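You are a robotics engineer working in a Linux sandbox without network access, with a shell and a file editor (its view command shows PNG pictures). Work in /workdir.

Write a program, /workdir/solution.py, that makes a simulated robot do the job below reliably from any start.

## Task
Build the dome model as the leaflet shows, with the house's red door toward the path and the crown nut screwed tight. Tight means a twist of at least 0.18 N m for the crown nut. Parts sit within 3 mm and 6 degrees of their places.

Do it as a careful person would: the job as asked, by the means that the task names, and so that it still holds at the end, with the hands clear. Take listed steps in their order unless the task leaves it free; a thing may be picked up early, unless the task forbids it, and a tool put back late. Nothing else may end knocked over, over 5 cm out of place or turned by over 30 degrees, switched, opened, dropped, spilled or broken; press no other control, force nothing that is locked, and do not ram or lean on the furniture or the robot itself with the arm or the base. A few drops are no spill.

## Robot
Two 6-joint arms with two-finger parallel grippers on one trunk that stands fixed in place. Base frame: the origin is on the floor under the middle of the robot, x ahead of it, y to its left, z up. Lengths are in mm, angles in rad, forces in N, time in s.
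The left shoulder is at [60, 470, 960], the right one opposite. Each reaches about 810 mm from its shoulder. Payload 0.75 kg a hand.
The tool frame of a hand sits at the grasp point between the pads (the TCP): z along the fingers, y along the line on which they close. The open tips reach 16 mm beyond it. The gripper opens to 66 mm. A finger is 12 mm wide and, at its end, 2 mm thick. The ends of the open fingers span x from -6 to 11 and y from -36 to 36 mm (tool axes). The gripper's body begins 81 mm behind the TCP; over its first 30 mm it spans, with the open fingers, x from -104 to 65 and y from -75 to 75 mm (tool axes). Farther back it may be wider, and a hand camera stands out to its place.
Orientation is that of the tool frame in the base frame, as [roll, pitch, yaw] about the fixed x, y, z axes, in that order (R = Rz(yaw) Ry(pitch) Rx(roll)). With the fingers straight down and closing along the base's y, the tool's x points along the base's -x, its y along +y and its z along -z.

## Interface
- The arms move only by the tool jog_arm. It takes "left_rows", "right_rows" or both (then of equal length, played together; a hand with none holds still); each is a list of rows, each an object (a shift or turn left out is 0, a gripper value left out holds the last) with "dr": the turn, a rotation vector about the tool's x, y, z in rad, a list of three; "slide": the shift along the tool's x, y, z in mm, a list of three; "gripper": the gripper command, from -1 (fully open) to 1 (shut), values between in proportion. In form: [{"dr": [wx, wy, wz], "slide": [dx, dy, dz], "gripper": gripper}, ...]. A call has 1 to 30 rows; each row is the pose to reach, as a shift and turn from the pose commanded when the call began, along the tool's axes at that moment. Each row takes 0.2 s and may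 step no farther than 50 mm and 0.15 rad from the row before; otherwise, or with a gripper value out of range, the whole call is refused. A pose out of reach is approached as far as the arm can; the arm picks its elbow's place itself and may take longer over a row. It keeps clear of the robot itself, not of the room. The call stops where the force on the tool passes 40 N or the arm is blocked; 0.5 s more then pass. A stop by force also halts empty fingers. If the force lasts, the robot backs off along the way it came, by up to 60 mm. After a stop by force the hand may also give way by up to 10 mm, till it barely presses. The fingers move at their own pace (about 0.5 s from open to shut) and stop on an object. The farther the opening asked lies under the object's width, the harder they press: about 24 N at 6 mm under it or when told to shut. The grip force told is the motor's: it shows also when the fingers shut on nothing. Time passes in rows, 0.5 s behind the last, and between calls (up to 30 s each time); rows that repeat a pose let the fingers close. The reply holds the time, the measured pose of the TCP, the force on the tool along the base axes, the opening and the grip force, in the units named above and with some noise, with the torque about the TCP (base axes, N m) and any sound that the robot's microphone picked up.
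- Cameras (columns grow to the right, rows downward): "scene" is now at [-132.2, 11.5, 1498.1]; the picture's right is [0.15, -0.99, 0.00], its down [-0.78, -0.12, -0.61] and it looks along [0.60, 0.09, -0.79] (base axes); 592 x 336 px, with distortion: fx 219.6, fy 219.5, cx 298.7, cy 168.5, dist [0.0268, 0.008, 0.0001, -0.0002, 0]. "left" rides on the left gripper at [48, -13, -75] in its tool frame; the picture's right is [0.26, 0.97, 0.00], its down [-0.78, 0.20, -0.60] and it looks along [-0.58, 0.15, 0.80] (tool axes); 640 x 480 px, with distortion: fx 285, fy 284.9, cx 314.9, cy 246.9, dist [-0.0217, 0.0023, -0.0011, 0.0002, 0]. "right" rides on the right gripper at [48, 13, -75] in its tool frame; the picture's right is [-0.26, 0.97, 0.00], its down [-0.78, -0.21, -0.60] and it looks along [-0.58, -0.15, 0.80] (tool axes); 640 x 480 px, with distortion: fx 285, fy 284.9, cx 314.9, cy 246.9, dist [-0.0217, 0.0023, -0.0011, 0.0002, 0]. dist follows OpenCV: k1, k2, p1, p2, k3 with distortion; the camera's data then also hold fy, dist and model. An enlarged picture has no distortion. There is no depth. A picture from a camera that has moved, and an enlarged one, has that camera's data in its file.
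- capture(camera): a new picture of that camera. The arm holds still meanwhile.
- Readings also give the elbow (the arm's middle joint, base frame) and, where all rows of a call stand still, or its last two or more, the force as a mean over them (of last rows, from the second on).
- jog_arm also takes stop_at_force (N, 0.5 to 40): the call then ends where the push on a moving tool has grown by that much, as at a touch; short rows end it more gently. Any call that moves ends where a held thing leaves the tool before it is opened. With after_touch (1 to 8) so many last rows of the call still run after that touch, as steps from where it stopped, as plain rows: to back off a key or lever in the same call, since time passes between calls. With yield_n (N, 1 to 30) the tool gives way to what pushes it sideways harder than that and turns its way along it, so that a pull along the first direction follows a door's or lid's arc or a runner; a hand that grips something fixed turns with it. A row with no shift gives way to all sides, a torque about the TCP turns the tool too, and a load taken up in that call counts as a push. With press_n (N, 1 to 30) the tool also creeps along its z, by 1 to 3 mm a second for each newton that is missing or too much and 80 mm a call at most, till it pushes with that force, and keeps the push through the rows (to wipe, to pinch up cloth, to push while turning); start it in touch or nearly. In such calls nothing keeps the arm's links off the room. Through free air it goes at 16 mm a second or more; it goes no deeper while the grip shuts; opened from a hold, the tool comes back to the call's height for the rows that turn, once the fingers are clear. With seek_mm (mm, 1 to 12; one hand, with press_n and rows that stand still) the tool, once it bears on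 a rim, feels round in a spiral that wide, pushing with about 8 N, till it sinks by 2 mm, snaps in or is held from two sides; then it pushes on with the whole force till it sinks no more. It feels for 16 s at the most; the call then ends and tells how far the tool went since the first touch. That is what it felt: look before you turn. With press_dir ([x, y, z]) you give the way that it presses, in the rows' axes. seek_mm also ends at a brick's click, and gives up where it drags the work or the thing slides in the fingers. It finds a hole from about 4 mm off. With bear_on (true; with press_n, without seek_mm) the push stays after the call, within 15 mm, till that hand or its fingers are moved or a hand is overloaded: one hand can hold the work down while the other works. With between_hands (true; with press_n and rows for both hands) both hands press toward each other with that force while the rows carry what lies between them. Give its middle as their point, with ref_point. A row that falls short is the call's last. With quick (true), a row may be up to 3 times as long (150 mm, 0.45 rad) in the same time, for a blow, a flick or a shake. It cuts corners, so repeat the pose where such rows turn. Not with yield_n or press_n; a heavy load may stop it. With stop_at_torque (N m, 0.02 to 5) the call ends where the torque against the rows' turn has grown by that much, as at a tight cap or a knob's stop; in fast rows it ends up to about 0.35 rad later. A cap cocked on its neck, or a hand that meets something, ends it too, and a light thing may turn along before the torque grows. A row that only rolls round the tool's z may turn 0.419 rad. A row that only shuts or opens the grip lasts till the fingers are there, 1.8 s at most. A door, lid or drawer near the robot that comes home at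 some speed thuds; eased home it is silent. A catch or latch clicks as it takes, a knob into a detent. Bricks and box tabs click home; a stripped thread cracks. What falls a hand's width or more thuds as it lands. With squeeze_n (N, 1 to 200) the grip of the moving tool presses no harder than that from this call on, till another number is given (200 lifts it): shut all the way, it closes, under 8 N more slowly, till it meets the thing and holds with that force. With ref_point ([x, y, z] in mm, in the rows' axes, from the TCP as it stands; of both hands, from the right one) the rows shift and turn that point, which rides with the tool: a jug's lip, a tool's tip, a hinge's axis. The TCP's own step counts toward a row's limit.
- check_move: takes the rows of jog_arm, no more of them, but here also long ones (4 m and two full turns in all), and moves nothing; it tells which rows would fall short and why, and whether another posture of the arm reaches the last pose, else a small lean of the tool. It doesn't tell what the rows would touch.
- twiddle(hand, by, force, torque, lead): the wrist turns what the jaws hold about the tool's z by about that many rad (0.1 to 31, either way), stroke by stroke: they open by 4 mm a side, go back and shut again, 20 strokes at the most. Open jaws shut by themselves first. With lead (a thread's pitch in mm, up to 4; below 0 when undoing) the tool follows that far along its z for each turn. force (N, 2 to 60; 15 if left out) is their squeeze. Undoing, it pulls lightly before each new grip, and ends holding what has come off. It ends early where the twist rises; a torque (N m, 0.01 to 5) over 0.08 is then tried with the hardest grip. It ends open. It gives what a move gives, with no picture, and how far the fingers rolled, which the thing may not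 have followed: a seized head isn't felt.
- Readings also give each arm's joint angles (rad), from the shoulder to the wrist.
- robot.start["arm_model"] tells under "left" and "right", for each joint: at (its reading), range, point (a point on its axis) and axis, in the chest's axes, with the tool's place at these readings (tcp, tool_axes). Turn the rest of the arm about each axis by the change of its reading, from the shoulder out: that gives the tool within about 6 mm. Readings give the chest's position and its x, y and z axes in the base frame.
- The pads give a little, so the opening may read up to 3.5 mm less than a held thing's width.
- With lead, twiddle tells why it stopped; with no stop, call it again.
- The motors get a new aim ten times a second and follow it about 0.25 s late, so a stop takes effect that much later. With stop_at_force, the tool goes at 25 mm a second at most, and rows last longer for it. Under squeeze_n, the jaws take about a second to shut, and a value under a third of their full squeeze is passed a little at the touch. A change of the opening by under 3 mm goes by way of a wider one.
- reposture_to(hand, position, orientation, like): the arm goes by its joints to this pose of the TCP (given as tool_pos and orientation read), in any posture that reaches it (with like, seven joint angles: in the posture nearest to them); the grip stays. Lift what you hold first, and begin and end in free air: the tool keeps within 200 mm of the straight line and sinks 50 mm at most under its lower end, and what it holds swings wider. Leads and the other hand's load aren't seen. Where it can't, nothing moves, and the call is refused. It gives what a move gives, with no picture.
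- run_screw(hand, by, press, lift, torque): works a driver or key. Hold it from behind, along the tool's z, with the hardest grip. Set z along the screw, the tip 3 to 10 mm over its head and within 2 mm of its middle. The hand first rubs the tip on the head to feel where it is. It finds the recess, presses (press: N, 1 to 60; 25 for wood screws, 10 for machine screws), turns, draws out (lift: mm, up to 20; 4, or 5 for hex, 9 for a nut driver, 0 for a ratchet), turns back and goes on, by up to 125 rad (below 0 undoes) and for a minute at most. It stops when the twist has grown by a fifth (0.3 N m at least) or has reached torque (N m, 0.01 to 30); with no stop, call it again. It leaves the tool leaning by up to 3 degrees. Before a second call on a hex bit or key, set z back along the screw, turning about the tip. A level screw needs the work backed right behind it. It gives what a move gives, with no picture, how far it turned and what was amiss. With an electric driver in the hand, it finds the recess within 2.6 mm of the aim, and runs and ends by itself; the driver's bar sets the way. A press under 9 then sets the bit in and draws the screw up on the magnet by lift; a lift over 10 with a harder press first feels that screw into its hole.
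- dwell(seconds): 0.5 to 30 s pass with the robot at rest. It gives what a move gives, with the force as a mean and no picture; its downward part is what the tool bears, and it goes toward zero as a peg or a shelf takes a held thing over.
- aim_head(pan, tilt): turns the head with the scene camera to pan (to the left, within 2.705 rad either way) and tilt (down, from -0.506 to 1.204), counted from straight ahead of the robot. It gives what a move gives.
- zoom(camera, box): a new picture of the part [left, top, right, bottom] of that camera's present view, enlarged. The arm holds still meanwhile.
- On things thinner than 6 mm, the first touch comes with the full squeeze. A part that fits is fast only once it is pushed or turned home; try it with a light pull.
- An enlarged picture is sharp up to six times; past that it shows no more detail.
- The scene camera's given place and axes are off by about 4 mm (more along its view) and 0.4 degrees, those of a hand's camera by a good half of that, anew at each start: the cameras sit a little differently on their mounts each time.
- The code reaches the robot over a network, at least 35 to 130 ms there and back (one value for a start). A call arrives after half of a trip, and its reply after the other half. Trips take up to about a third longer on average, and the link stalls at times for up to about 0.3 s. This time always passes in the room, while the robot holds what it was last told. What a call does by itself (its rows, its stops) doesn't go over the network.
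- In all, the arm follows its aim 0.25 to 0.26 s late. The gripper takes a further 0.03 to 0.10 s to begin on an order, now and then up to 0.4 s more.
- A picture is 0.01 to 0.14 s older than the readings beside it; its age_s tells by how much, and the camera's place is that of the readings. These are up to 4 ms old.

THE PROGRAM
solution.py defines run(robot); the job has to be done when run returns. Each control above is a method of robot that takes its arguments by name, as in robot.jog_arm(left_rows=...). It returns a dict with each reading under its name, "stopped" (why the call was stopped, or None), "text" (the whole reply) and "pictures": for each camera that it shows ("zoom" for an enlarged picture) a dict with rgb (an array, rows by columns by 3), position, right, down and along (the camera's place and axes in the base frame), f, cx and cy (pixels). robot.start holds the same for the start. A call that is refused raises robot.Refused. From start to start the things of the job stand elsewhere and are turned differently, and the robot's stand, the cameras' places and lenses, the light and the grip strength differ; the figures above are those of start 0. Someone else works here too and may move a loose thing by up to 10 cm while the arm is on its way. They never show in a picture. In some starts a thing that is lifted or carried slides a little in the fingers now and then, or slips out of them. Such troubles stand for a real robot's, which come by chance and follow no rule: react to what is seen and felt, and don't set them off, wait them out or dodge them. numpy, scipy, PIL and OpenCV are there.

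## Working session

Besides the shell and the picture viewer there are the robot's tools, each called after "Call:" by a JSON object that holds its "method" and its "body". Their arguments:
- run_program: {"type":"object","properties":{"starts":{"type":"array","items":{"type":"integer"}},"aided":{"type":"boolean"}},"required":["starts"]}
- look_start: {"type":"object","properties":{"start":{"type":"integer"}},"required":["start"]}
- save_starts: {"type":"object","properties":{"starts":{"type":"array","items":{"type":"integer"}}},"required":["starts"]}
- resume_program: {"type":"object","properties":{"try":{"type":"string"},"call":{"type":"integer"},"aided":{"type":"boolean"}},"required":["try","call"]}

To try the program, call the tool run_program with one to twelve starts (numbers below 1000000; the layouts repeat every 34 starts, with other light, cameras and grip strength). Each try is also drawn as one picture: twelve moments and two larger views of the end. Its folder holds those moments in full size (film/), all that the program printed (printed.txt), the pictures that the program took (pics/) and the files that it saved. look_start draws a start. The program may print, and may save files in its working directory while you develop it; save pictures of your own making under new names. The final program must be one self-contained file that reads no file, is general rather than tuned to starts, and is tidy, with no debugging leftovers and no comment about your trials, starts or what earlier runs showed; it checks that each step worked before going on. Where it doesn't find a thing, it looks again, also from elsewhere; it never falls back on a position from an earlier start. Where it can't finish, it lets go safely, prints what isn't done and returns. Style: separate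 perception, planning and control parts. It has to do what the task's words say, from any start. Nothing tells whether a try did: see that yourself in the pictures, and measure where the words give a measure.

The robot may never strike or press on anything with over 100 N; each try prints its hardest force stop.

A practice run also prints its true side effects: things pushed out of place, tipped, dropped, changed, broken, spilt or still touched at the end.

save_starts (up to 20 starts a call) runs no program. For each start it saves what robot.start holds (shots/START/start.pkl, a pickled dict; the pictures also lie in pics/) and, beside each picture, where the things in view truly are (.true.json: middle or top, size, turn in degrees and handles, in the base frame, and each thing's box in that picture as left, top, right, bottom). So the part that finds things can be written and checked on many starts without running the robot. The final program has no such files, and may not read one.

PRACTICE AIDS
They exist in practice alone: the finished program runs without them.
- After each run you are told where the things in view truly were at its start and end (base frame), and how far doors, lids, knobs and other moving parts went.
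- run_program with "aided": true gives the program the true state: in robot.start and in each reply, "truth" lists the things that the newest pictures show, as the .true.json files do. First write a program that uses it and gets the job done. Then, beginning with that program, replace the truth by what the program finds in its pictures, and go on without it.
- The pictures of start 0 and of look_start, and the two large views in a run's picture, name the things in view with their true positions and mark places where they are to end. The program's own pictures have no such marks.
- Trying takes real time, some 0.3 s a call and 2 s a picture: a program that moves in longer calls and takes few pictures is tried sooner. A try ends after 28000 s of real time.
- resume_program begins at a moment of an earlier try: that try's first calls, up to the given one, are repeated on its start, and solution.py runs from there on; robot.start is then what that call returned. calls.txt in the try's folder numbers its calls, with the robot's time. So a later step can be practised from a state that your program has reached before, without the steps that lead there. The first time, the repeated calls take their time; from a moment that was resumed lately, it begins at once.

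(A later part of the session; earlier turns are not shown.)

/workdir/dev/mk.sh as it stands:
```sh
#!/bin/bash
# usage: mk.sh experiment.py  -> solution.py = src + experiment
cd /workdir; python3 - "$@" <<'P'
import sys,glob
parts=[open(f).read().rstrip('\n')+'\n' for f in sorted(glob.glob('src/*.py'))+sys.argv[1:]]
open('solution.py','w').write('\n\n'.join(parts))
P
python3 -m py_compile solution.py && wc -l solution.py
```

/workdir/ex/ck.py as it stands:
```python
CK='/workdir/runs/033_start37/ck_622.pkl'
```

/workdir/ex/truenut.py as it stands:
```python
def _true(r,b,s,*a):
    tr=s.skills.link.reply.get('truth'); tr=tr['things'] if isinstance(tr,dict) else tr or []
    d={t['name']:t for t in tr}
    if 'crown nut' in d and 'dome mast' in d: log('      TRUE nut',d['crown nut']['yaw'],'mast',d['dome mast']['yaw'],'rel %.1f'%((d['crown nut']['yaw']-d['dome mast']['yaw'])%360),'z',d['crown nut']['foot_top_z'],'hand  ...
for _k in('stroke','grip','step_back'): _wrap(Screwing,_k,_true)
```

```bash
cd /workdir; ls runs/033_start17/ck_* runs/033_start52/ck_* | tr '\n' ' '; echo "CK='/workdir/runs/033_start17/ck_608.pkl'" > ex/ck.py; dev/mk.sh dev/harness.py ex/truenut.py ex/ck.py
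```

```text
runs/033_start17/ck_121.pkl runs/033_start17/ck_155.pkl runs/033_start17/ck_210.pkl runs/033_start17/ck_248.pkl runs/033_start17/ck_278.pkl runs/033_start17/ck_322.pkl runs/033_start17/ck_383.pkl runs/033_start17/ck_428.pkl runs/033_start17/ck_461.pkl runs/033_start17/ck_509.pkl runs/033_start17/ck_541.pkl runs/033_start17/ck_571.pkl runs/033_start17/ck_58.pkl runs/033_start17/ck_608.pkl runs/033_start17/ck_64.pkl runs/033_start17/ck_694.pkl runs/033_start17/ck_708.pkl runs/033_start17/ck_828.pkl runs/033_start17/ck_86.pkl runs/033_start52/ck_112.pkl runs/033_start52/ck_152.pkl runs/033_start52/ck_184.pkl runs/033_start52/ck_216.pkl runs/033_start52/ck_261.pkl runs/033_start52/ck_310.pkl runs/033_start52/ck_354.pkl runs/033_start52/ck_387.pkl runs/033_start52/ck_438.pkl runs/033_start52/ck_468.pkl runs/033_start52/ck_499.pkl runs/033_start52/ck_52.pkl runs/033_start52/ck_536.pkl runs/033_start52/ck_685.pkl runs/033_start52/ck_699.pkl runs/033_start52/ck_718.pkl runs/033_start52/ck_732.pkl runs/033_start52/ck_764.pkl runs/033_start52/ck_82.pkl 3327 solution.py
```

Call:
{"method": "resume_program", "body": {"try": "runs/033_start17", "call": 608, "aided": true}}

```text
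start 17: the program ran to its end; ended at 1395 s after 174 calls; force stops 0; side effects: none; picture: runs/035_start17/film.png
truly, at the start (base frame, mm): plywood rib middle [595.0, 350.0, 818.0], turned 180.0 degrees; plywood rib middle [595.0, 313.0, 818.0], turned 180.0 degrees; plywood rib middle [595.0, 276.0, 818.0], turned 180.0 degrees; plywood rib middle [595.0, 239.0, 818.0], turned 180.0 degrees; plywood rib middle [595.0, 202.0, 818.0], turned 180.0 degrees; plywood rib middle [595.0, 165.0, 818.0], turned 180.0 degrees; model tree middle [364.0, 399.0, 770.0], turned 180.0 degrees; model tree middle [453.0, 313.0, 779.0], turned 28.0 degrees; dome mast middle [379.0, 145.0, 816.0], turned -69.0 degrees; model house middle [409.0, -249.0, 756.0], turned 86.0 degrees; house roof middle [395.0, -333.0, 753.0], turned -96.0 degrees; pink hoop middle [643.0, -434.0, 746.0], turned -72.0 degrees; crown nut middle [404.0, -402.0, 748.0], turned 59.0 degrees; round turf base middle [520.0, -50.0, 761.0], turned -90.0 degrees
truly, at the end (base frame, mm): plywood rib middle [462.0, -15.0, 827.0], turned 150.0 degrees; plywood rib middle [460.0, -84.0, 827.0], turned -149.0 degrees; plywood rib middle [521.0, 17.0, 827.0], turned 90.0 degrees; plywood rib middle [519.0, -118.0, 827.0], turned -90.0 degrees; plywood rib middle [579.0, -17.0, 827.0], turned 30.0 degrees; plywood rib middle [578.0, -84.0, 827.0], turned -30.0 degrees; model tree middle [553.0, 6.0, 788.0], turned -31.0 degrees; model tree middle [553.0, -106.0, 788.0], turned -93.0 degrees; dome mast middle [520.0, -50.0, 834.0], turned -34.0 degrees; model house middle [459.0, -50.0, 774.0], turned -90.0 degrees; house roof middle [458.0, -50.0, 796.0], turned 90.0 degrees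; pink hoop middle [520.0, -51.0, 850.0], turned -11.0 degrees; crown nut middle [520.0, -50.0, 904.0], turned -29.0 degrees
The model is built and the crown nut is tight.
```

```bash
cd /workdir; grep -E "stroke|TRUE|swing|!!" runs/035_start17/log.txt | (head -8; echo ...; tail -40); echo "CK='/workdir/runs/033_start52/ck_536.pkl'" > ex/ck.py; dev/mk.sh dev/harness.py ex/truenut.py ex/ck.py
```

```text
   swing right -35.0 460.0 345.0 left
      TRUE nut -16.0 mast -27.0 rel 11.0 z [902.0, 919.0] hand -171.6
   [622] stroke 115 to 345 twist 0.04 w 23.7 25.5 [ 0.39  0.86 -0.61]
      TRUE nut -129.0 mast -33.0 rel 264.0 z [902.0, 918.0] hand 74.9
      TRUE nut -128.0 mast -33.0 rel 265.0 z [902.0, 918.0] hand -170.0
   [628] stroke 115 to 345 twist -0.02 w 25.2 25.1 [ 0.06  1.25 -0.65]
      TRUE nut 117.0 mast -34.0 rel 151.0 z [901.0, 918.0] hand 75.2
      TRUE nut 121.0 mast -30.0 rel 151.0 z [901.0, 918.0] hand -169.4
...
3327 solution.py
```

Call:
{"method": "resume_program", "body": {"try": "runs/033_start52", "call": 536, "aided": true}}

```text
start 52: the program ran to its end; ended at 1296 s after 163 calls; force stops 0; side effects: none; picture: runs/036_start52/film.png
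truly, at the start (base frame, mm): plywood rib middle [545.0, 350.0, 818.0], turned 180.0 degrees; plywood rib middle [545.0, 313.0, 818.0], turned 180.0 degrees; plywood rib middle [545.0, 276.0, 818.0], turned 180.0 degrees; plywood rib middle [545.0, 239.0, 818.0], turned 180.0 degrees; plywood rib middle [545.0, 202.0, 818.0], turned 180.0 degrees; plywood rib middle [545.0, 165.0, 818.0], turned 180.0 degrees; model tree middle [446.0, 315.0, 770.0], turned 41.0 degrees; model tree middle [437.0, 135.0, 770.0], turned 160.0 degrees; dome mast middle [515.0, 432.0, 816.0], turned 85.0 degrees; model house middle [359.0, -234.0, 756.0], turned 86.0 degrees; house roof middle [280.0, -132.0, 753.0], turned -6.0 degrees; pink hoop middle [549.0, -417.0, 746.0], turned -79.0 degrees; crown nut middle [338.0, -441.0, 748.0], turned 114.0 degrees; round turf base middle [470.0, -50.0, 761.0], turned -90.0 degrees
truly, at the end (base frame, mm): plywood rib middle [411.0, -15.0, 827.0], turned 151.0 degrees; plywood rib middle [410.0, -83.0, 827.0], turned -150.0 degrees; plywood rib middle [469.0, 18.0, 827.0], turned 90.0 degrees; plywood rib middle [468.0, -117.0, 827.0], turned -89.0 degrees; plywood rib middle [528.0, -16.0, 827.0], turned 31.0 degrees; plywood rib middle [528.0, -84.0, 827.0], turned -30.0 degrees; model tree middle [502.0, 6.0, 788.0], turned -31.0 degrees; model tree middle [502.0, -105.0, 788.0], turned 176.0 degrees; dome mast middle [469.0, -49.0, 834.0], turned 146.0 degrees; model house middle [407.0, -49.0, 774.0], turned -90.0 degrees; house roof middle [408.0, -49.0, 796.0], turned -90.0 degrees; pink hoop middle [470.0, -49.0, 850.0], turned -17.0 degrees; crown nut middle [469.0, -49.0, 904.0], turned 14.0 degrees
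The model is built and the crown nut is tight.
```

```bash
cd /workdir; for r in 035_start17 036_start52; do echo == $r; grep -E "stroke|TRUE|swing|!!" runs/$r/log.txt | tail -42; done
```

```text
== 035_start17
   [745] stroke 8 to 389 twist -0.06 w 23.7 25.0 [-1.36  0.57 -1.96]
      TRUE nut 52.0 mast -34.0 rel 86.0 z [896.0, 912.0] hand 119.4
   [746] stroke 8 to 381 twist -0.07 w 23.7 25.2 [-1.24  0.37 -2.11]
      TRUE nut 44.0 mast -34.0 rel 78.0 z [896.0, 912.0] hand 111.5
   [747] stroke 8 to 373 twist -0.09 w 23.7 25.4 [-0.99  1.14 -2.04]
      TRUE nut 36.0 mast -34.0 rel 70.0 z [896.0, 912.0] hand 103.1
   [748] stroke 8 to 365 twist -0.14 w 23.7 24.9 [-1.24  0.77 -2.24]
      TRUE nut 28.0 mast -34.0 rel 62.0 z [896.0, 912.0] hand 94.9
   [749] stroke 8 to 357 twist -0.12 w 23.7 24.8 [-0.71  1.18 -2.19]
      TRUE nut 20.0 mast -34.0 rel 54.0 z [896.0, 912.0] hand 87.0
   [750] stroke 8 to 349 twist -0.04 w 23.7 25.3 [-0.49  1.17 -2.16]
      TRUE nut 12.0 mast -34.0 rel 46.0 z [896.0, 912.0] hand 79.5
      TRUE nut 14.0 mast -32.0 rel 46.0 z [896.0, 913.0] hand -171.3
   [755] stroke 8 to 452 twist 0.07 w 25.2 25.2 [ 0.2  -0.91  1.88]
      TRUE nut 7.0 mast -33.0 rel 40.0 z [896.0, 913.0] hand -178.6
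   [756] stroke 8 to 444 twist 0.02 w 25.2 24.8 [-0.47 -1.41  1.59]
      TRUE nut 0.0 mast -33.0 rel 33.0 z [896.0, 912.0] hand 173.5
   [757] stroke 8 to 436 twist -0.06 w 25.0 25.3 [-0.85 -0.93  1.35]
      TRUE nut -6.0 mast -34.0 rel 28.0 z [896.0, 912.0] hand 165.4
   [758] stroke 8 to 428 twist -0.05 w 23.7 24.7 [-1.35 -0.71  0.62]
      TRUE nut -3.0 mast -32.0 rel 29.0 z [896.0, 912.0] hand 157.5
   [759] stroke 8 to 420 twist 0.03 w 23.7 25.0 [-1.74 -0.49  0.3 ]
      TRUE nut -8.0 mast -33.0 rel 25.0 z [896.0, 912.0] hand 149.7
   [760] stroke 8 to 412 twist -0.01 w 23.4 25.0 [-2.41 -0.81  0.19]
      TRUE nut -16.0 mast -34.0 rel 18.0 z [896.0, 912.0] hand 141.4
   [761] stroke 8 to 404 twist 0.05 w 23.4 25.0 [-2.06 -0.15 -0.19]
      TRUE nut -23.0 mast -34.0 rel 11.0 z [896.0, 912.0] hand 133.0
   [762] stroke 8 to 396 twist 0.26 w 23.9 24.8 [-1.33  0.34 -0.22]
      TRUE nut -26.0 mast -34.0 rel 8.0 z [896.0, 912.0] hand 123.9
   [763] stroke 8 to 388 twist 0.23 w 24.7 25.1 [-0.77  0.53 -1.05]
      TRUE nut -27.0 mast -34.0 rel 7.0 z [896.0, 912.0] hand 115.8
      TRUE nut -26.0 mast -33.0 rel 7.0 z [896.0, 912.0] hand -171.1
   [767] stroke 8 to 452 twist -0.08 w 23.9 24.6 [-0.52 -0.95 -1.18]
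      TRUE nut -26.0 mast -33.0 rel 7.0 z [896.0, 912.0] hand -176.7
   [768] stroke 8 to 444 twist 0.19 w 23.4 25.3 [-0.99 -0.49 -1.49]
      TRUE nut -28.0 mast -34.0 rel 6.0 z [896.0, 912.0] hand 173.3
   [769] stroke 8 to 436 twist 0.30 w 24.2 25.0 [-1.46 -0.29 -2.04]
      TRUE nut -29.0 mast -34.0 rel 5.0 z [896.0, 912.0] hand 165.2
   [770] stroke 8 to 428 twist 0.23 w 25.0 25.0 [-1.68  0.33 -2.32]
      TRUE nut -29.0 mast -34.0 rel 5.0 z [896.0, 912.0] hand 157.4
      TRUE nut -29.0 mast -34.0 rel 5.0 z [896.0, 912.0] hand 159.0
!! [782] The model is built and the crown nut is tight.
== 036_start52
   [659] stroke 8 to 341 twist 0.18 w 25.5 20.6 [ 0.43 -0.6  -1.29]
      TRUE nut 22.0 mast 146.0 rel 236.0 z [896.0, 912.0] hand 69.8
   [660] stroke 8 to 333 twist 0.13 w 25.5 20.0 [ 0.64 -0.73 -1.5 ]
      TRUE nut 21.0 mast 146.0 rel 235.0 z [896.0, 912.0] hand 61.7
   [661] stroke 8 to 325 twist 0.05 w 24.7 18.4 [ 0.22 -0.4  -1.7 ]
      TRUE nut 21.0 mast 146.0 rel 235.0 z [896.0, 912.0] hand 53.6
      TRUE nut 21.0 mast 146.0 rel 235.0 z [896.0, 912.0] hand 175.4
   [666] stroke 8 to 437 twist 0.20 w 24.7 22.0 [-0.49 -0.3  -1.15]
      TRUE nut 19.0 mast 146.0 rel 233.0 z [896.0, 912.0] hand 166.2
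   [667] stroke 8 to 429 twist 0.14 w 25.1 21.1 [-0.56 -0.69 -1.36]
      TRUE nut 19.0 mast 146.0 rel 233.0 z [896.0, 912.0] hand 158.1
   [668] stroke 8 to 421 twist 0.03 w 25.5 21.0 [-0.57 -1.11 -1.56]
      TRUE nut 19.0 mast 146.0 rel 233.0 z [896.0, 912.0] hand 150.5
   [669] stroke 8 to 413 twist -0.03 w 24.7 19.5 [-0.7  -1.1  -1.56]
      TRUE nut 19.0 mast 146.0 rel 233.0 z [896.0, 912.0] hand 142.2
   [670] stroke 8 to 405 twist 0.05 w 23.9 19.0 [-1.21 -1.35 -1.81]
      TRUE nut 19.0 mast 147.0 rel 232.0 z [896.0, 912.0] hand 135.1
   [671] stroke 8 to 397 twist 0.12 w 23.9 19.3 [-0.16 -0.5  -2.2 ]
      TRUE nut 18.0 mast 146.0 rel 232.0 z [896.0, 912.0] hand 124.7
   [672] stroke 8 to 389 twist 0.35 w 24.7 22.0 [-0.74 -0.71 -1.95]
      TRUE nut 17.0 mast 146.0 rel 231.0 z [896.0, 912.0] hand 116.7
   [673] stroke 8 to 381 twist 0.10 w 25.5 20.5 [-0.41 -0.45 -2.09]
      TRUE nut 17.0 mast 146.0 rel 231.0 z [896.0, 912.0] hand 109.2
      TRUE nut 17.0 mast 146.0 rel 231.0 z [896.0, 912.0] hand 174.6
   [677] stroke 8 to 437 twist 0.21 w 24.3 21.5 [-0.2  -0.43 -0.43]
      TRUE nut 16.0 mast 146.0 rel 230.0 z [896.0, 912.0] hand 165.6
   [678] stroke 8 to 429 twist 0.16 w 25.1 20.9 [-0.14 -0.53 -0.54]
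      TRUE nut 16.0 mast 146.0 rel 230.0 z [896.0, 912.0] hand 158.1
   [679] stroke 8 to 421 twist 0.18 w 25.5 19.7 [-0.82 -0.84 -0.98]
      TRUE nut 15.0 mast 146.0 rel 229.0 z [896.0, 912.0] hand 150.1
   [680] stroke 8 to 413 twist -0.05 w 25.1 18.5 [-1.04 -1.39 -0.92]
      TRUE nut 15.0 mast 146.0 rel 229.0 z [896.0, 912.0] hand 143.2
   [681] stroke 8 to 405 twist -0.10 w 24.3 19.6 [-0.66 -1.29 -1.3 ]
      TRUE nut 16.0 mast 147.0 rel 229.0 z [896.0, 912.0] hand 134.7
   [682] stroke 8 to 397 twist 0.02 w 23.6 17.3 [-0.46 -0.43 -1.48]
      TRUE nut 15.0 mast 146.0 rel 229.0 z [896.0, 912.0] hand 125.8
   [683] stroke 8 to 389 twist 0.14 w 24.3 20.3 [-0.93 -0.9  -1.5 ]
      TRUE nut 14.0 mast 146.0 rel 228.0 z [896.0, 912.0] hand 117.4
   [684] stroke 8 to 381 twist 0.13 w 25.1 22.2 [-0.49 -0.54 -1.71]
      TRUE nut 14.0 mast 146.0 rel 228.0 z [896.0, 912.0] hand 108.6
      TRUE nut 14.0 mast 146.0 rel 228.0 z [896.0, 912.0] hand 111.1
!! [699] The model is built and the crown nut is tight.
```

```bash
cd /workdir; grep -E "stroke|TRUE|swing|!!" runs/036_start52/log.txt | tail -72 | head -32; grep -n "SQUEEZE\|0.033" -r notes* 2>/dev/null | head
```

```text
      TRUE nut 136.0 mast 148.0 rel 348.0 z [896.0, 913.0] hand 68.9
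   [641] stroke 8 to 332 twist 0.00 w 23.6 20.7 [ 0.45 -1.67 -4.19]
      TRUE nut 128.0 mast 147.0 rel 341.0 z [896.0, 913.0] hand 61.2
   [642] stroke 7 to 325 twist -0.08 w 23.6 20.9 [ 0.25 -2.05 -4.07]
      TRUE nut 121.0 mast 147.0 rel 334.0 z [896.0, 913.0] hand 54.8
      TRUE nut 122.0 mast 148.0 rel 334.0 z [896.0, 913.0] hand 175.4
   [647] stroke 8 to 437 twist -0.12 w 25.1 20.0 [-0.38  0.3  -0.22]
      TRUE nut 114.0 mast 147.0 rel 327.0 z [896.0, 913.0] hand 167.4
   [648] stroke 8 to 429 twist -0.04 w 25.1 19.6 [-0.42 -0.16 -0.15]
      TRUE nut 106.0 mast 147.0 rel 319.0 z [896.0, 913.0] hand 159.0
   [649] stroke 8 to 421 twist -0.04 w 25.1 20.1 [-0.17 -0.34 -0.31]
      TRUE nut 98.0 mast 147.0 rel 311.0 z [896.0, 913.0] hand 151.6
   [650] stroke 8 to 413 twist -0.09 w 25.1 19.8 [-0.22 -0.69 -0.33]
      TRUE nut 89.0 mast 147.0 rel 302.0 z [896.0, 912.0] hand 143.5
   [651] stroke 8 to 405 twist -0.08 w 25.1 20.0 [-0.51 -0.99 -0.38]
      TRUE nut 81.0 mast 147.0 rel 294.0 z [896.0, 913.0] hand 135.2
   [652] stroke 8 to 397 twist -0.04 w 25.1 19.6 [ 0.85  0.03 -0.53]
      TRUE nut 73.0 mast 147.0 rel 286.0 z [896.0, 912.0] hand 126.9
   [653] stroke 8 to 389 twist 0.08 w 25.1 19.5 [ 1.04  0.04 -0.45]
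      TRUE nut 65.0 mast 146.0 rel 279.0 z [896.0, 912.0] hand 118.5
   [654] stroke 8 to 381 twist -0.07 w 25.1 19.6 [ 0.98 -0.21 -0.66]
      TRUE nut 57.0 mast 146.0 rel 271.0 z [896.0, 912.0] hand 110.6
   [655] stroke 8 to 373 twist 0.03 w 25.1 19.8 [ 1.23 -0.07 -0.69]
      TRUE nut 49.0 mast 146.0 rel 263.0 z [896.0, 912.0] hand 102.5
   [656] stroke 8 to 365 twist -0.06 w 25.1 19.7 [ 0.81 -0.25 -0.72]
      TRUE nut 41.0 mast 146.0 rel 255.0 z [896.0, 912.0] hand 94.1
   [657] stroke 8 to 357 twist -0.09 w 25.1 20.0 [ 0.71 -0.54 -1.05]
      TRUE nut 33.0 mast 146.0 rel 247.0 z [896.0, 912.0] hand 86.2
   [658] stroke 8 to 349 twist 0.11 w 25.1 19.8 [ 0.79 -0.74 -1.14]
      TRUE nut 25.0 mast 146.0 rel 239.0 z [896.0, 912.0] hand 78.6
   [659] stroke 8 to 341 twist 0.18 w 25.5 20.6 [ 0.43 -0.6  -1.29]
      TRUE nut 22.0 mast 146.0 rel 236.0 z [896.0, 912.0] hand 69.8
```

```bash
cd /workdir; cat src/a_math.py src/b_mesh.py src/c_shapes.py src/d_arm.py
```

```text
"""Builds the dome model: house, roof, trees, mast, ribs, hoop and crown nut.

The file has four parts: geometry (frames, shapes, the arm), perception (fitting
the shapes to pictures), planning (grasps and paths) and control (moves and the job).
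Lengths are in mm, angles in rad, poses are 4 x 4 matrices in the robot's base frame.
"""
import functools
import itertools
import re

import cv2
import numpy as np
from scipy.spatial import ConvexHull, cKDTree
from scipy.spatial.transform import Rotation

cv2.setNumThreads(1)

# =============================================================================
# Geometry: frames
# =============================================================================

DEG = np.pi / 180
UP = np.array([0.0, 0.0, 1.0])


def norm(v):
    return float(np.linalg.norm(v))


def unit(v):
    v = np.asarray(v, float)
    return v / (np.linalg.norm(v, axis=-1, keepdims=True) + 1e-12)


def wrap(angle, period=2 * np.pi):
    return (angle + period / 2) % period - period / 2


def ramp(value, none, full):
    """0 at one value, 1 at another, and in proportion between them."""
    return np.clip((value - none) / (full - none), 0, 1)


def skew(v):
    return np.array([[0.0, -v[2], v[1]], [v[2], 0.0, -v[0]], [-v[1], v[0], 0.0]])


def rot(w):
    """Rotation matrix of a rotation vector."""
    angle = norm(w)
    if angle < 1e-12:
        return np.eye(3)
    k = skew(np.asarray(w, float) / angle)
    return np.eye(3) + np.sin(angle) * k + (1 - np.cos(angle)) * (k @ k)


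def rotvec(R):
    """Rotation vector of a rotation matrix."""
    w = 0.5 * np.array([R[2, 1] - R[1, 2], R[0, 2] - R[2, 0], R[1, 0] - R[0, 1]])
    sine, cosine = norm(w), 0.5 * (R[0, 0] + R[1, 1] + R[2, 2] - 1)
    if cosine < -0.99:
        return Rotation.from_matrix(R[:3, :3]).as_rotvec()
    return w if sine < 1e-9 else w * np.arctan2(sine, cosine) / sine


def rot_y(a):
    c, s = np.cos(a), np.sin(a)
    return np.array([[c, 0.0, s], [0.0, 1.0, 0.0], [-s, 0.0, c]])


def rot_z(a):
    c, s = np.cos(a), np.sin(a)
    return np.array([[c, -s, 0.0], [s, c, 0.0], [0.0, 0.0, 1.0]])


def pose(p=(0, 0, 0), R=None):
    T = np.eye(4)
    T[:3, 3] = p
    if R is not None:
        T[:3, :3] = R
    return T


def inv(T):
    return pose(-T[:3, :3].T @ T[:3, 3], T[:3, :3].T)


def apply(T, points):
    return np.asarray(points, float) @ T[:3, :3].T + T[:3, 3]


def from_twist(d):
    """Pose of a shift d[:3] and a turn d[3:]."""
    return pose(d[:3], rot(d[3:]))


def to_twist(T):
    return np.concatenate([T[:3, 3], rotvec(T)])


def between(A, B, share):
    """A pose on the straight way from A to B."""
    return A @ from_twist(to_twist(inv(A) @ B) * share)


def adjoint(T):
    """Takes a twist in the frame T to the same twist in the frame that T is given in."""
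    A = np.zeros((6, 6))
    A[:3, :3] = A[3:, 3:] = T[:3, :3]
    A[:3, 3:] = skew(T[:3, 3]) @ T[:3, :3]
    return A


def shifted(T, shift):
    """The pose T, moved along the base axes."""
    return pose(T[:3, 3] + shift, T[:3, :3])


def yaw_of(T):
    return np.arctan2(T[1, 0] - T[0, 1], T[0, 0] + T[1, 1])


def lean_of(T):
    """Angle between the z axis of T and the vertical."""
    return np.arccos(np.clip(T[2, 2], -1, 1))


def heading(angle):
    return np.array([np.cos(angle), np.sin(angle), 0.0])


def turn_between(a, b):
    """The shortest rotation that takes direction a to direction b."""
    axis = np.cross(a, b)
    return rot(unit(axis) * np.arctan2(norm(axis), np.dot(a, b)))


# =============================================================================
# Geometry: shapes
# =============================================================================

# The look of each material: its brightness where it faces up, and its hue (red against blue, green against both).
LOOKS = {
    "table": (150, 0, 0), "turf": (82, 0.26, 0.43), "wood": (160, 0.54, 0.11), "orange": (130, 1.1, 0.05),
    "bark": (60, 0.42, 0.02), "steel": (135, 0, 0), "sand": (185, 0.38, 0.1), "leaf": (90, -0.05, 0.87),
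    "yellow": (150, 1.04, 0.55), "red": (95, 0.9, -0.52), "glass": (55, 0.17, 0.14), "tile": (85, 0.65, -0.08),
    "pink": (140, 0.4, -0.73), "brass": (135, 0.95, 0.37), "plate": (60, -0.04, -0.01), "hole": (22, 0.85, 0.2),
    "robot": (36, 0.03, 0), "finger": (36, 0.04, 0),
}
MATERIALS = list(LOOKS)
BRIGHTNESS, HUES = np.array(list(LOOKS.values()))[:, 0], np.array(list(LOOKS.values()))[:, 1:]


class Mesh:
    """Convex flat faces, counter-clockwise from outside, each of one material."""

    def __init__(self):
        self.points, self.faces, self.materials = [], [], []

    def loft(self, rings, material, bottom=False, top=False):
        """Joins rings of points by quads; material is a name, or one name for each band."""
        start, n = len(self.points), len(rings[0])
        names = [material] * (len(rings) - 1) if isinstance(material, str) else material
        for ring in rings:
            self.points.extend(np.asarray(ring, float))
        for i, name in enumerate(names):
            a, b = start + i * n, start + (i + 1) * n
            for j in range(n):
                k = (j + 1) % n
                self.add_face([a + j, a + k, b + k, b + j], name)
        if bottom:
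            self.add_face(range(start + n - 1, start - 1, -1), names[0])
        if top:
            last = start + (len(rings) - 1) * n
            self.add_face(range(last, last + n), top if isinstance(top, str) else names[-1])
        return self

    def box(self, low, high, material):
        size, at = np.subtract(high, low), np.add(high, low) / 2
        return self.loft([rectangle(size[0], size[1], z, at) for z in (low[2], high[2])], material, True, True)

    def lathe(self, profile, material, n=24, at=(0, 0), bottom=False, top=False):
        """Turns a list of (radius, height) about the vertical."""
        return self.loft([circle(r, z, n, at) for r, z in profile], material, bottom, top)

    def socket(self, outline, wall, floor, top, material, T=np.eye(4), chamfer=1.5):
        """A wall round a hole with a chamfer; outline(margin, height) gives the hole grown by a margin."""
        rings = outline(wall, floor), outline(wall, top), outline(chamfer, top), outline(0, top - chamfer), outline(0, floor)
        return self.loft([apply(T, ring) for ring in rings], material)

    def patch(self, corners, material):
        start = len(self.points)
        self.points.extend(np.asarray(corners, float))
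        self.add_face(range(start, start + len(corners)), material)
        return self

    def add_face(self, corners, material):
        self.faces.append(np.array(list(corners)))
        self.materials.append(MATERIALS.index(material))

    def done(self):
        """Works out the normals and the edges."""
        self.points, self.materials = np.array(self.points), np.array(self.materials)
        self.normals = unit([np.cross(self.points[f], self.points[np.roll(f, -1)]).sum(0) for f in self.faces])
        self.centres = np.array([self.points[f].mean(0) for f in self.faces])
        owners = {}
        for i, face in enumerate(self.faces):
            for a, b in zip(face, np.roll(face, -1)):
                owners.setdefault((min(a, b), max(a, b)), []).append(i)
        self.edges = np.array(list(owners))
        self.edge_faces = np.array([(f[0], f[-1]) for f in owners.values()])
        f, g = self.edge_faces.T
        self.sharp = ((f == g) | (self.materials[f] != self.materials[g])
                      | ((self.normals[f] * self.normals[g]).sum(1) < np.cos(32 * DEG)))
        return self


def surface_points(mesh, spacing):
    """Points all over the faces of a mesh, about so far apart."""
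    points = [mesh.points]
    for a, b in mesh.points[mesh.edges[mesh.sharp]]:
        points.append(np.linspace(a, b, int(norm(b - a) / spacing * 1.5) + 2))
    for face in mesh.faces:
        corners = mesh.points[face]
        for b, c in zip(corners[1:], corners[2:]):
            n = int(max(norm(b - corners[0]), norm(c - corners[0]), norm(c - b)) / spacing) + 1
            i, j = np.triu_indices(n + 1)
            points.append(corners[0] + np.outer(i / n, b - corners[0]) + np.outer(1 - j / n, c - corners[0]))
    return thinned(np.concatenate(points), spacing)


def thinned(points, spacing):
    """The first of the points in each cell of a grid."""
    cells = np.floor(points / spacing + 0.37) @ (1.0, 1e4, 1e8)
    return points[np.unique(cells, return_index=True)[1]]


def circle(radius, z, n=24, at=(0, 0), phase=0.0):
    a = phase + np.arange(n) * 2 * np.pi / n
    return np.c_[at[0] + radius * np.cos(a), at[1] + radius * np.sin(a), np.full(n, z)]


def hexagon(across_flats, z, at=(0, 0)):
    """A hexagon with corners on the x axis."""
    return circle(across_flats / np.sqrt(3), z, 6, at)


def rectangle(length, width, z, at=(0, 0)):
    x, y = length / 2, width / 2
    return np.array([[x, -y, z], [x, y, z], [-x, y, z], [-x, -y, z]]) + [at[0], at[1], 0]



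def round_hole(radius):
    return lambda margin, z: circle(radius + margin, z, 20)


def hex_hole(across_flats):
    return lambda margin, z: hexagon(across_flats + 2 * margin, z)


def square_hole(length, width):
    return lambda margin, z: rectangle(length + 2 * margin, width + 2 * margin, z)
# The model's measures. Heights of the base count from the table, those of a part from its underside.
TURF, BASE_RADIUS, PLATE = 18.0, 145.0, 9.0
FRAME_AT, TREE_AT = (-62.0, 0.0), ((33.0, 56.0), (33.0, -56.0))
RIB_RADIUS, RIB_INNER, RIB_OUTER, RIB_CENTRE = 118.0, 111.0, 125.0, 15.4
RIB_TURNS = np.arange(30, 360, 60) * DEG
STUD_TOP, THREAD_START, THREAD_END, PITCH = 151.0, 144.15, 138.2, 1.0
RACK_PITCH = 37.0
RACK_PLATES = (((-24.8, -117), (112.2, 150.7)), ((-138.7, -107.5), (-89.9, 111.1)))


def base_mesh():
    """The round base; its path points along -x."""
    mesh = Mesh().lathe([(BASE_RADIUS, 0), (BASE_RADIUS, TURF), (140, TURF)], "wood", 72, top="turf")
    mesh.socket(hex_hole(16.8), 4, TURF, 42, "orange")
    for turn in RIB_TURNS:
        mesh.socket(square_hole(14.8, 6.8), 4, TURF, 32, "orange", pose(RIB_RADIUS * heading(turn), rot_z(turn)))
    for at in TREE_AT:
        mesh.socket(round_hole(4.4), 3.6, TURF, 30.5, "bark", pose((*at, 0)))
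    mesh.socket(square_hole(34.8, 46.8), 3, TURF, 23.5, "steel", pose((*FRAME_AT, 0)))
    z = TURF + 0.3
    return mesh.patch([[-82.5, 7.6, z], [-139, 14, z], [-139, -14, z], [-82.5, -7.6, z]], "sand").done()


def rack_mesh():
    """The rack, with the holder strip before it. The ribs stand along its y axis, their tops toward +x."""
    mesh = Mesh()
    for low, high in RACK_PLATES:
        mesh.box((*low, 0), (*high, PLATE), "plate")
    mesh.box((91.3, -107.2, 119.5), (103.3, 107.2, 129.6), "wood")
    for y in (-102.5, 102.5):
        mesh.box((91.3, y - 4.3, PLATE), (103.3, y + 4.3, 119.5), "wood")
    for k in range(6):
        mesh.socket(square_hole(15.5, 7.5), 4, PLATE, 20.5, "steel", pose((0, (k - 2.5) * RACK_PITCH, 0)))
    for y in (82.1, 22.1):
        mesh.socket(round_hole(4.8), 4, PLATE, 20.5, "steel", pose((-114.3, y, 0)))
    return mesh.socket(hex_hole(18), 4, PLATE, 25, "steel", pose((-114.3, -55.2, 0))).done()


def house_mesh():
    """The house; its door is on the side that faces -y."""
    outline = square_hole(38.8, 26.8)
    rings = [outline(3.6, 0), outline(3.6, 32), outline(1.5, 32), outline(0, 30.5), outline(0, 25)]
    mesh = Mesh().loft(rings, "yellow", True, True)
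    for x0, x1, z0, z1, material in ((-5.5, 5.5, 7, 25.5, "red"), (10.3, 18.4, 16.2, 24.3, "glass"),
                                     (-18.4, -10.3, 16.2, 24.3, "glass")):
        mesh.patch([[x0, -17.3, z0], [x1, -17.3, z0], [x1, -17.3, z1], [x0, -17.3, z1]], material)
    return mesh.done()


def roof_mesh():
    def gable(x):
        return [[x, -20, 6.5], [x, 20, 6.5], [x, 20, 11], [x, 1, 26], [x, -1, 26], [x, -20, 11]]
    mesh = Mesh().loft([gable(-25), gable(25)], "tile", True, True)
    return mesh.loft([rectangle(38, 26, 0), rectangle(38, 26, 6.5)], "tile", True).done()


def tree_mesh():
    profile = [(4, 0), (4, 25.6), (5.6, 25.6), (13.1, 32.6), (13.1, 46.8), (9.2, 55.7), (3.3, 61)]
    return Mesh().lathe(profile, ["bark"] + ["leaf"] * 5, 20, bottom=True, top=True).done()


def mast_mesh():
    """The mast; the wedges between the slots of its hub stand over the corners of its foot."""
    def wedge(gap, z):
        half = 30 * DEG - np.arcsin(gap / 27)
        return np.array([[2 * gap, 0, z]] + [27 * heading(a) + z * UP for a in np.linspace(-half, half, 4)])
    mesh = Mesh().loft([hexagon(16, 0), hexagon(16, 28.5)], "orange", True, True)
    mesh.lathe([(7, 28.5), (7, 118)], "wood", 20)
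    mesh.lathe([(27, 118), (27, 122.5)], "orange", 36, bottom=True, top=True)
    mesh.lathe([(9.5, 122.5), (9.5, 136.4)], "orange", 20, top=True)
    mesh.lathe([(3, 136.4), (3, 149.5), (2, 151)], "steel", 12, top=True)
    for k in range(6):
        T = pose(R=rot_z(k * 60 * DEG))
        mesh.loft([apply(T, wedge(*at)) for at in ((3.4, 122.5), (3.4, 132.3), (5.05, 136.4))], "orange", top=True)
    return mesh.done()


def rib_point(radius, angle):
    """A point in the plane of a rib, whose origin is under its foot and whose x points away from the mast."""
    return np.array([radius * np.cos(angle) - RIB_RADIUS, 0.0, RIB_CENTRE + radius * np.sin(angle)])


def rib_mesh():
    knob, ledge = 24.3 * DEG, 34.2 * DEG
    cuts = [(np.array([-x, 0, z]), np.array([x, 0, z])) for x, z in ((5.5, 0), (7, 1.5))]
    cuts += [(rib_point(RIB_INNER, a), rib_point(RIB_OUTER, a)) for a in np.linspace(0, knob, 6)]
    cuts.append((rib_point(RIB_INNER, (knob + ledge) / 2), np.array([-3.0, 0, rib_point(RIB_OUTER, ledge)[2]])))
    cuts += [(rib_point(RIB_INNER, a), np.minimum(rib_point(RIB_OUTER, b), 138))
             for a, b in np.linspace((ledge, ledge), np.arccos([10.8 / RIB_INNER, 10.8 / RIB_OUTER]), 11)]
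    half = np.array([0, 3.0, 0])
    return Mesh().loft([[o - half, o + half, i + half, i - half] for i, o in cuts], "wood", True, True).done()


def hoop_mesh():
    return Mesh().lathe([(104.7, 0), (112, 0), (112, 12), (104.7, 12), (104.7, 0)], "pink", 72).done()


def nut_mesh():
    profile = [(3.3, 0), (19, 0), (19, 4), (12.9, 4), (12.9, 16), (3.3, 16), (3.3, 0)]
    return Mesh().lathe(profile, ["brass"] * 5 + ["hole"], 30).done()


class Shape:
    """A kind of thing. It looks the same after 1 / symmetry of a turn about z (0: after any turn)."""

    def __init__(self, name, mesh, material, symmetry):
        self.name, self.mesh, self.material, self.symmetry = name, mesh, material, symmetry
        self.cloud = surface_points(mesh, 4.0)
        self.centre = (mesh.points.min(0) + mesh.points.max(0)) / 2
        self.radius = float(np.linalg.norm(mesh.points - self.centre, axis=1).max())


BASE = Shape("base", base_mesh(), "turf", 1)
RACK = Shape("rack", rack_mesh(), "wood", 1)
HOUSE = Shape("house", house_mesh(), "yellow", 1)
ROOF = Shape("roof", roof_mesh(), "tile", 2)
TREE = Shape("tree", tree_mesh(), "leaf", 0)
MAST = Shape("mast", mast_mesh(), "orange", 6)
RIB = Shape("rib", rib_mesh(), "wood", 1)
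HOOP = Shape("hoop", hoop_mesh(), "pink", 0)
NUT = Shape("nut", nut_mesh(), "brass", 0)
KIT = [BASE, RACK, HOOP, TREE, TREE, MAST, HOUSE, ROOF, NUT] + 6 * [RIB]


def finger_mesh(sign):
    """One finger in the tool's frame, with its inner tip at y = 0."""
    cuts = ((-78, -15, 22, 8, 26), (-60, -15, 22, 8, 26), (-59, -27, 27, 8, 25.7), (-50, -26.4, 29, 7.2, 25.7),
            (-39, -22.3, 22, 6, 25.7), (-33.8, -20.3, 18.4, 5.5, 23.4), (15.6, -1.85, 8.75, 0.23, 1.08))
    rings = [np.array([[x1, y0, z], [x1, y1, z], [x0, y1, z], [x0, y0, z]], float) for z, x0, x1, y0, y1 in cuts]
    rings = [ring[::sign] * (1, sign, 1) for ring in rings]
    return Mesh().loft(rings, ["robot"] * 5 + ["finger"], True, True).done()


FINGERS = {sign: finger_mesh(sign) for sign in (1, -1)}
PAD = np.array([3.0, 0.0, 9.0])

# Boxes round the rest of a hand, in the tool's frame: rails, bracket, rear camera, wrist.
HAND_BOXES = (((-24, -75, -112), (22, 75, -77)), ((-66, -22, -135), (28, 22, -88)),
              ((-107, -25, -140), (-60, 25, -88)), ((-30, -32, -215), (30, 32, -108)))


def camera_box(side):
    y = -13 if side == "left" else 13
    return (20, y - 13, -92), (63, y + 13, -61)


def boxes_mesh(boxes):
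    mesh = Mesh()
    for low, high in boxes:
        mesh.box(low, high, "robot")
    return mesh.done()


HAND_MESH = boxes_mesh(HAND_BOXES)
CAMERA_MESH = {side: boxes_mesh([camera_box(side)]) for side in ("left", "right")}
LINK_MESH = boxes_mesh([((-28, -34, -20), (28, 34, 320))])
# =============================================================================
# Geometry: the arm
# =============================================================================

SIDES = ("left", "right")
OTHER = {"left": "right", "right": "left"}
SHOULDER = {"left": np.array([60.0, 470.0, 960.0]), "right": np.array([60.0, -470.0, 960.0])}
CAMERA_AT = {"left": (47.7, -12.6, -75.05), "right": (47.7, 12.6, -75.05)}
UPPER_ARM, FOREARM, HAND = np.array([59.55, 0.0, 300.0]), 300.0, 199.7

# The joints are kept in this box: inside their ranges, clear of a straight elbow or wrist.
JOINT_LOW = np.array([-2.0, -1.6, 0.5, -2.9, 0.17, -2.95])
JOINT_HIGH = np.array([2.0, 1.17, 2.8, 2.9, 2.1, 2.95])


def arm_frames(side, q):
    """The axes of the joints, a point on each, and the pose of the tool."""
    shoulder = SHOULDER[side]
    turned = rot_z(q[0])
    upper = turned @ rot_y(q[1])
    fore = upper @ rot_y(q[2])
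    rolled = fore @ rot_z(q[3])
    hand = rolled @ rot_y(q[4]) @ rot_z(q[5])
    elbow = shoulder + upper @ UPPER_ARM
    wrist = elbow + fore[:, 2] * FOREARM
    axes = np.array([UP, turned[:, 1], turned[:, 1], fore[:, 2], rolled[:, 1], hand[:, 2]])
    return axes, np.array([shoulder, shoulder, elbow, wrist, wrist, wrist]), pose(wrist + hand[:, 2] * HAND, hand)


def tool_pose(side, q):
    return arm_frames(side, q)[2]


def link_poses(side, q):
    """Poses of the upper arm and the forearm, with z along them."""
    axes, points, _ = arm_frames(side, q)
    return [pose(a, np.c_[np.cross(axes[1], unit(b - a)), axes[1], unit(b - a)])
            for a, b in ((points[1], points[2]), (points[2], points[3]))]


def solve_joints(side, T):
    """Joint angles for one tool pose or a stack of them; the elbow is straight where it is too far."""
    R = T[..., :3, :3]
    x, y, z = np.moveaxis(T[..., :3, 3] - R[..., 2] * HAND - SHOULDER[side], -1, 0)
    length, slant = norm(UPPER_ARM), np.arctan2(UPPER_ARM[0], UPPER_ARM[2])
    bend = np.arccos(np.clip((x * x + y * y + z * z - length ** 2 - FOREARM ** 2) / (2 * length * FOREARM), -1, 1))
    turn = np.arctan2(y, x)
    rise = np.arctan2(np.hypot(x, y), z) - np.arctan2(FOREARM * np.sin(bend), length + FOREARM * np.cos(bend))
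    c, s, cp, sp = np.cos(turn), np.sin(turn), np.cos(rise + bend), np.sin(rise + bend)
    fore = np.stack([c * cp, s * cp, -sp, -s, c, 0 * c, c * sp, s * sp, cp], -1).reshape(R.shape)
    M = fore @ R
    return np.stack([turn, rise - slant, bend + slant, np.arctan2(M[..., 1, 2], M[..., 0, 2]),
                     np.arccos(np.clip(M[..., 2, 2], -1, 1)), np.arctan2(M[..., 2, 1], -M[..., 2, 0])], -1)


def joint_room(q):
    """How far the joints are from the nearest side of their box; below zero if outside."""
    return np.minimum(q - JOINT_LOW, JOINT_HIGH - q).min(-1)


def arm_jacobian(side, q):
    """Twist of the tool, in its own frame, for each joint."""
    axes, points, T = arm_frames(side, q)
    return np.c_[np.cross(axes, T[:3, 3] - points) @ T[:3, :3], axes @ T[:3, :3]].T


def levers(side, q, point):
    """Torque at each joint, in N m, for each newton with which the hand pushes at a point."""
    axes, pivots, _ = arm_frames(side, q)
    return np.cross(axes, point - pivots) / 1000


def arm_load(side, q):
    """Torque of the arm's weight about each joint, in N m."""
    axes, points, T = arm_frames(side, q)
    masses = ((0.8, 0.35 * points[1] + 0.65 * points[2], 2), (0.7, (points[2] + points[3]) / 2, 3),
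              (0.75, apply(T, (-15, 0, -105)), 6))
    load = np.zeros(6)
    for mass, centre, joints in masses:
        lever = centre - points[:joints]
        load[:joints] += 9.81e-3 * mass * (axes[:joints, 1] * lever[:, 0] - axes[:joints, 0] * lever[:, 1])
    return load
```

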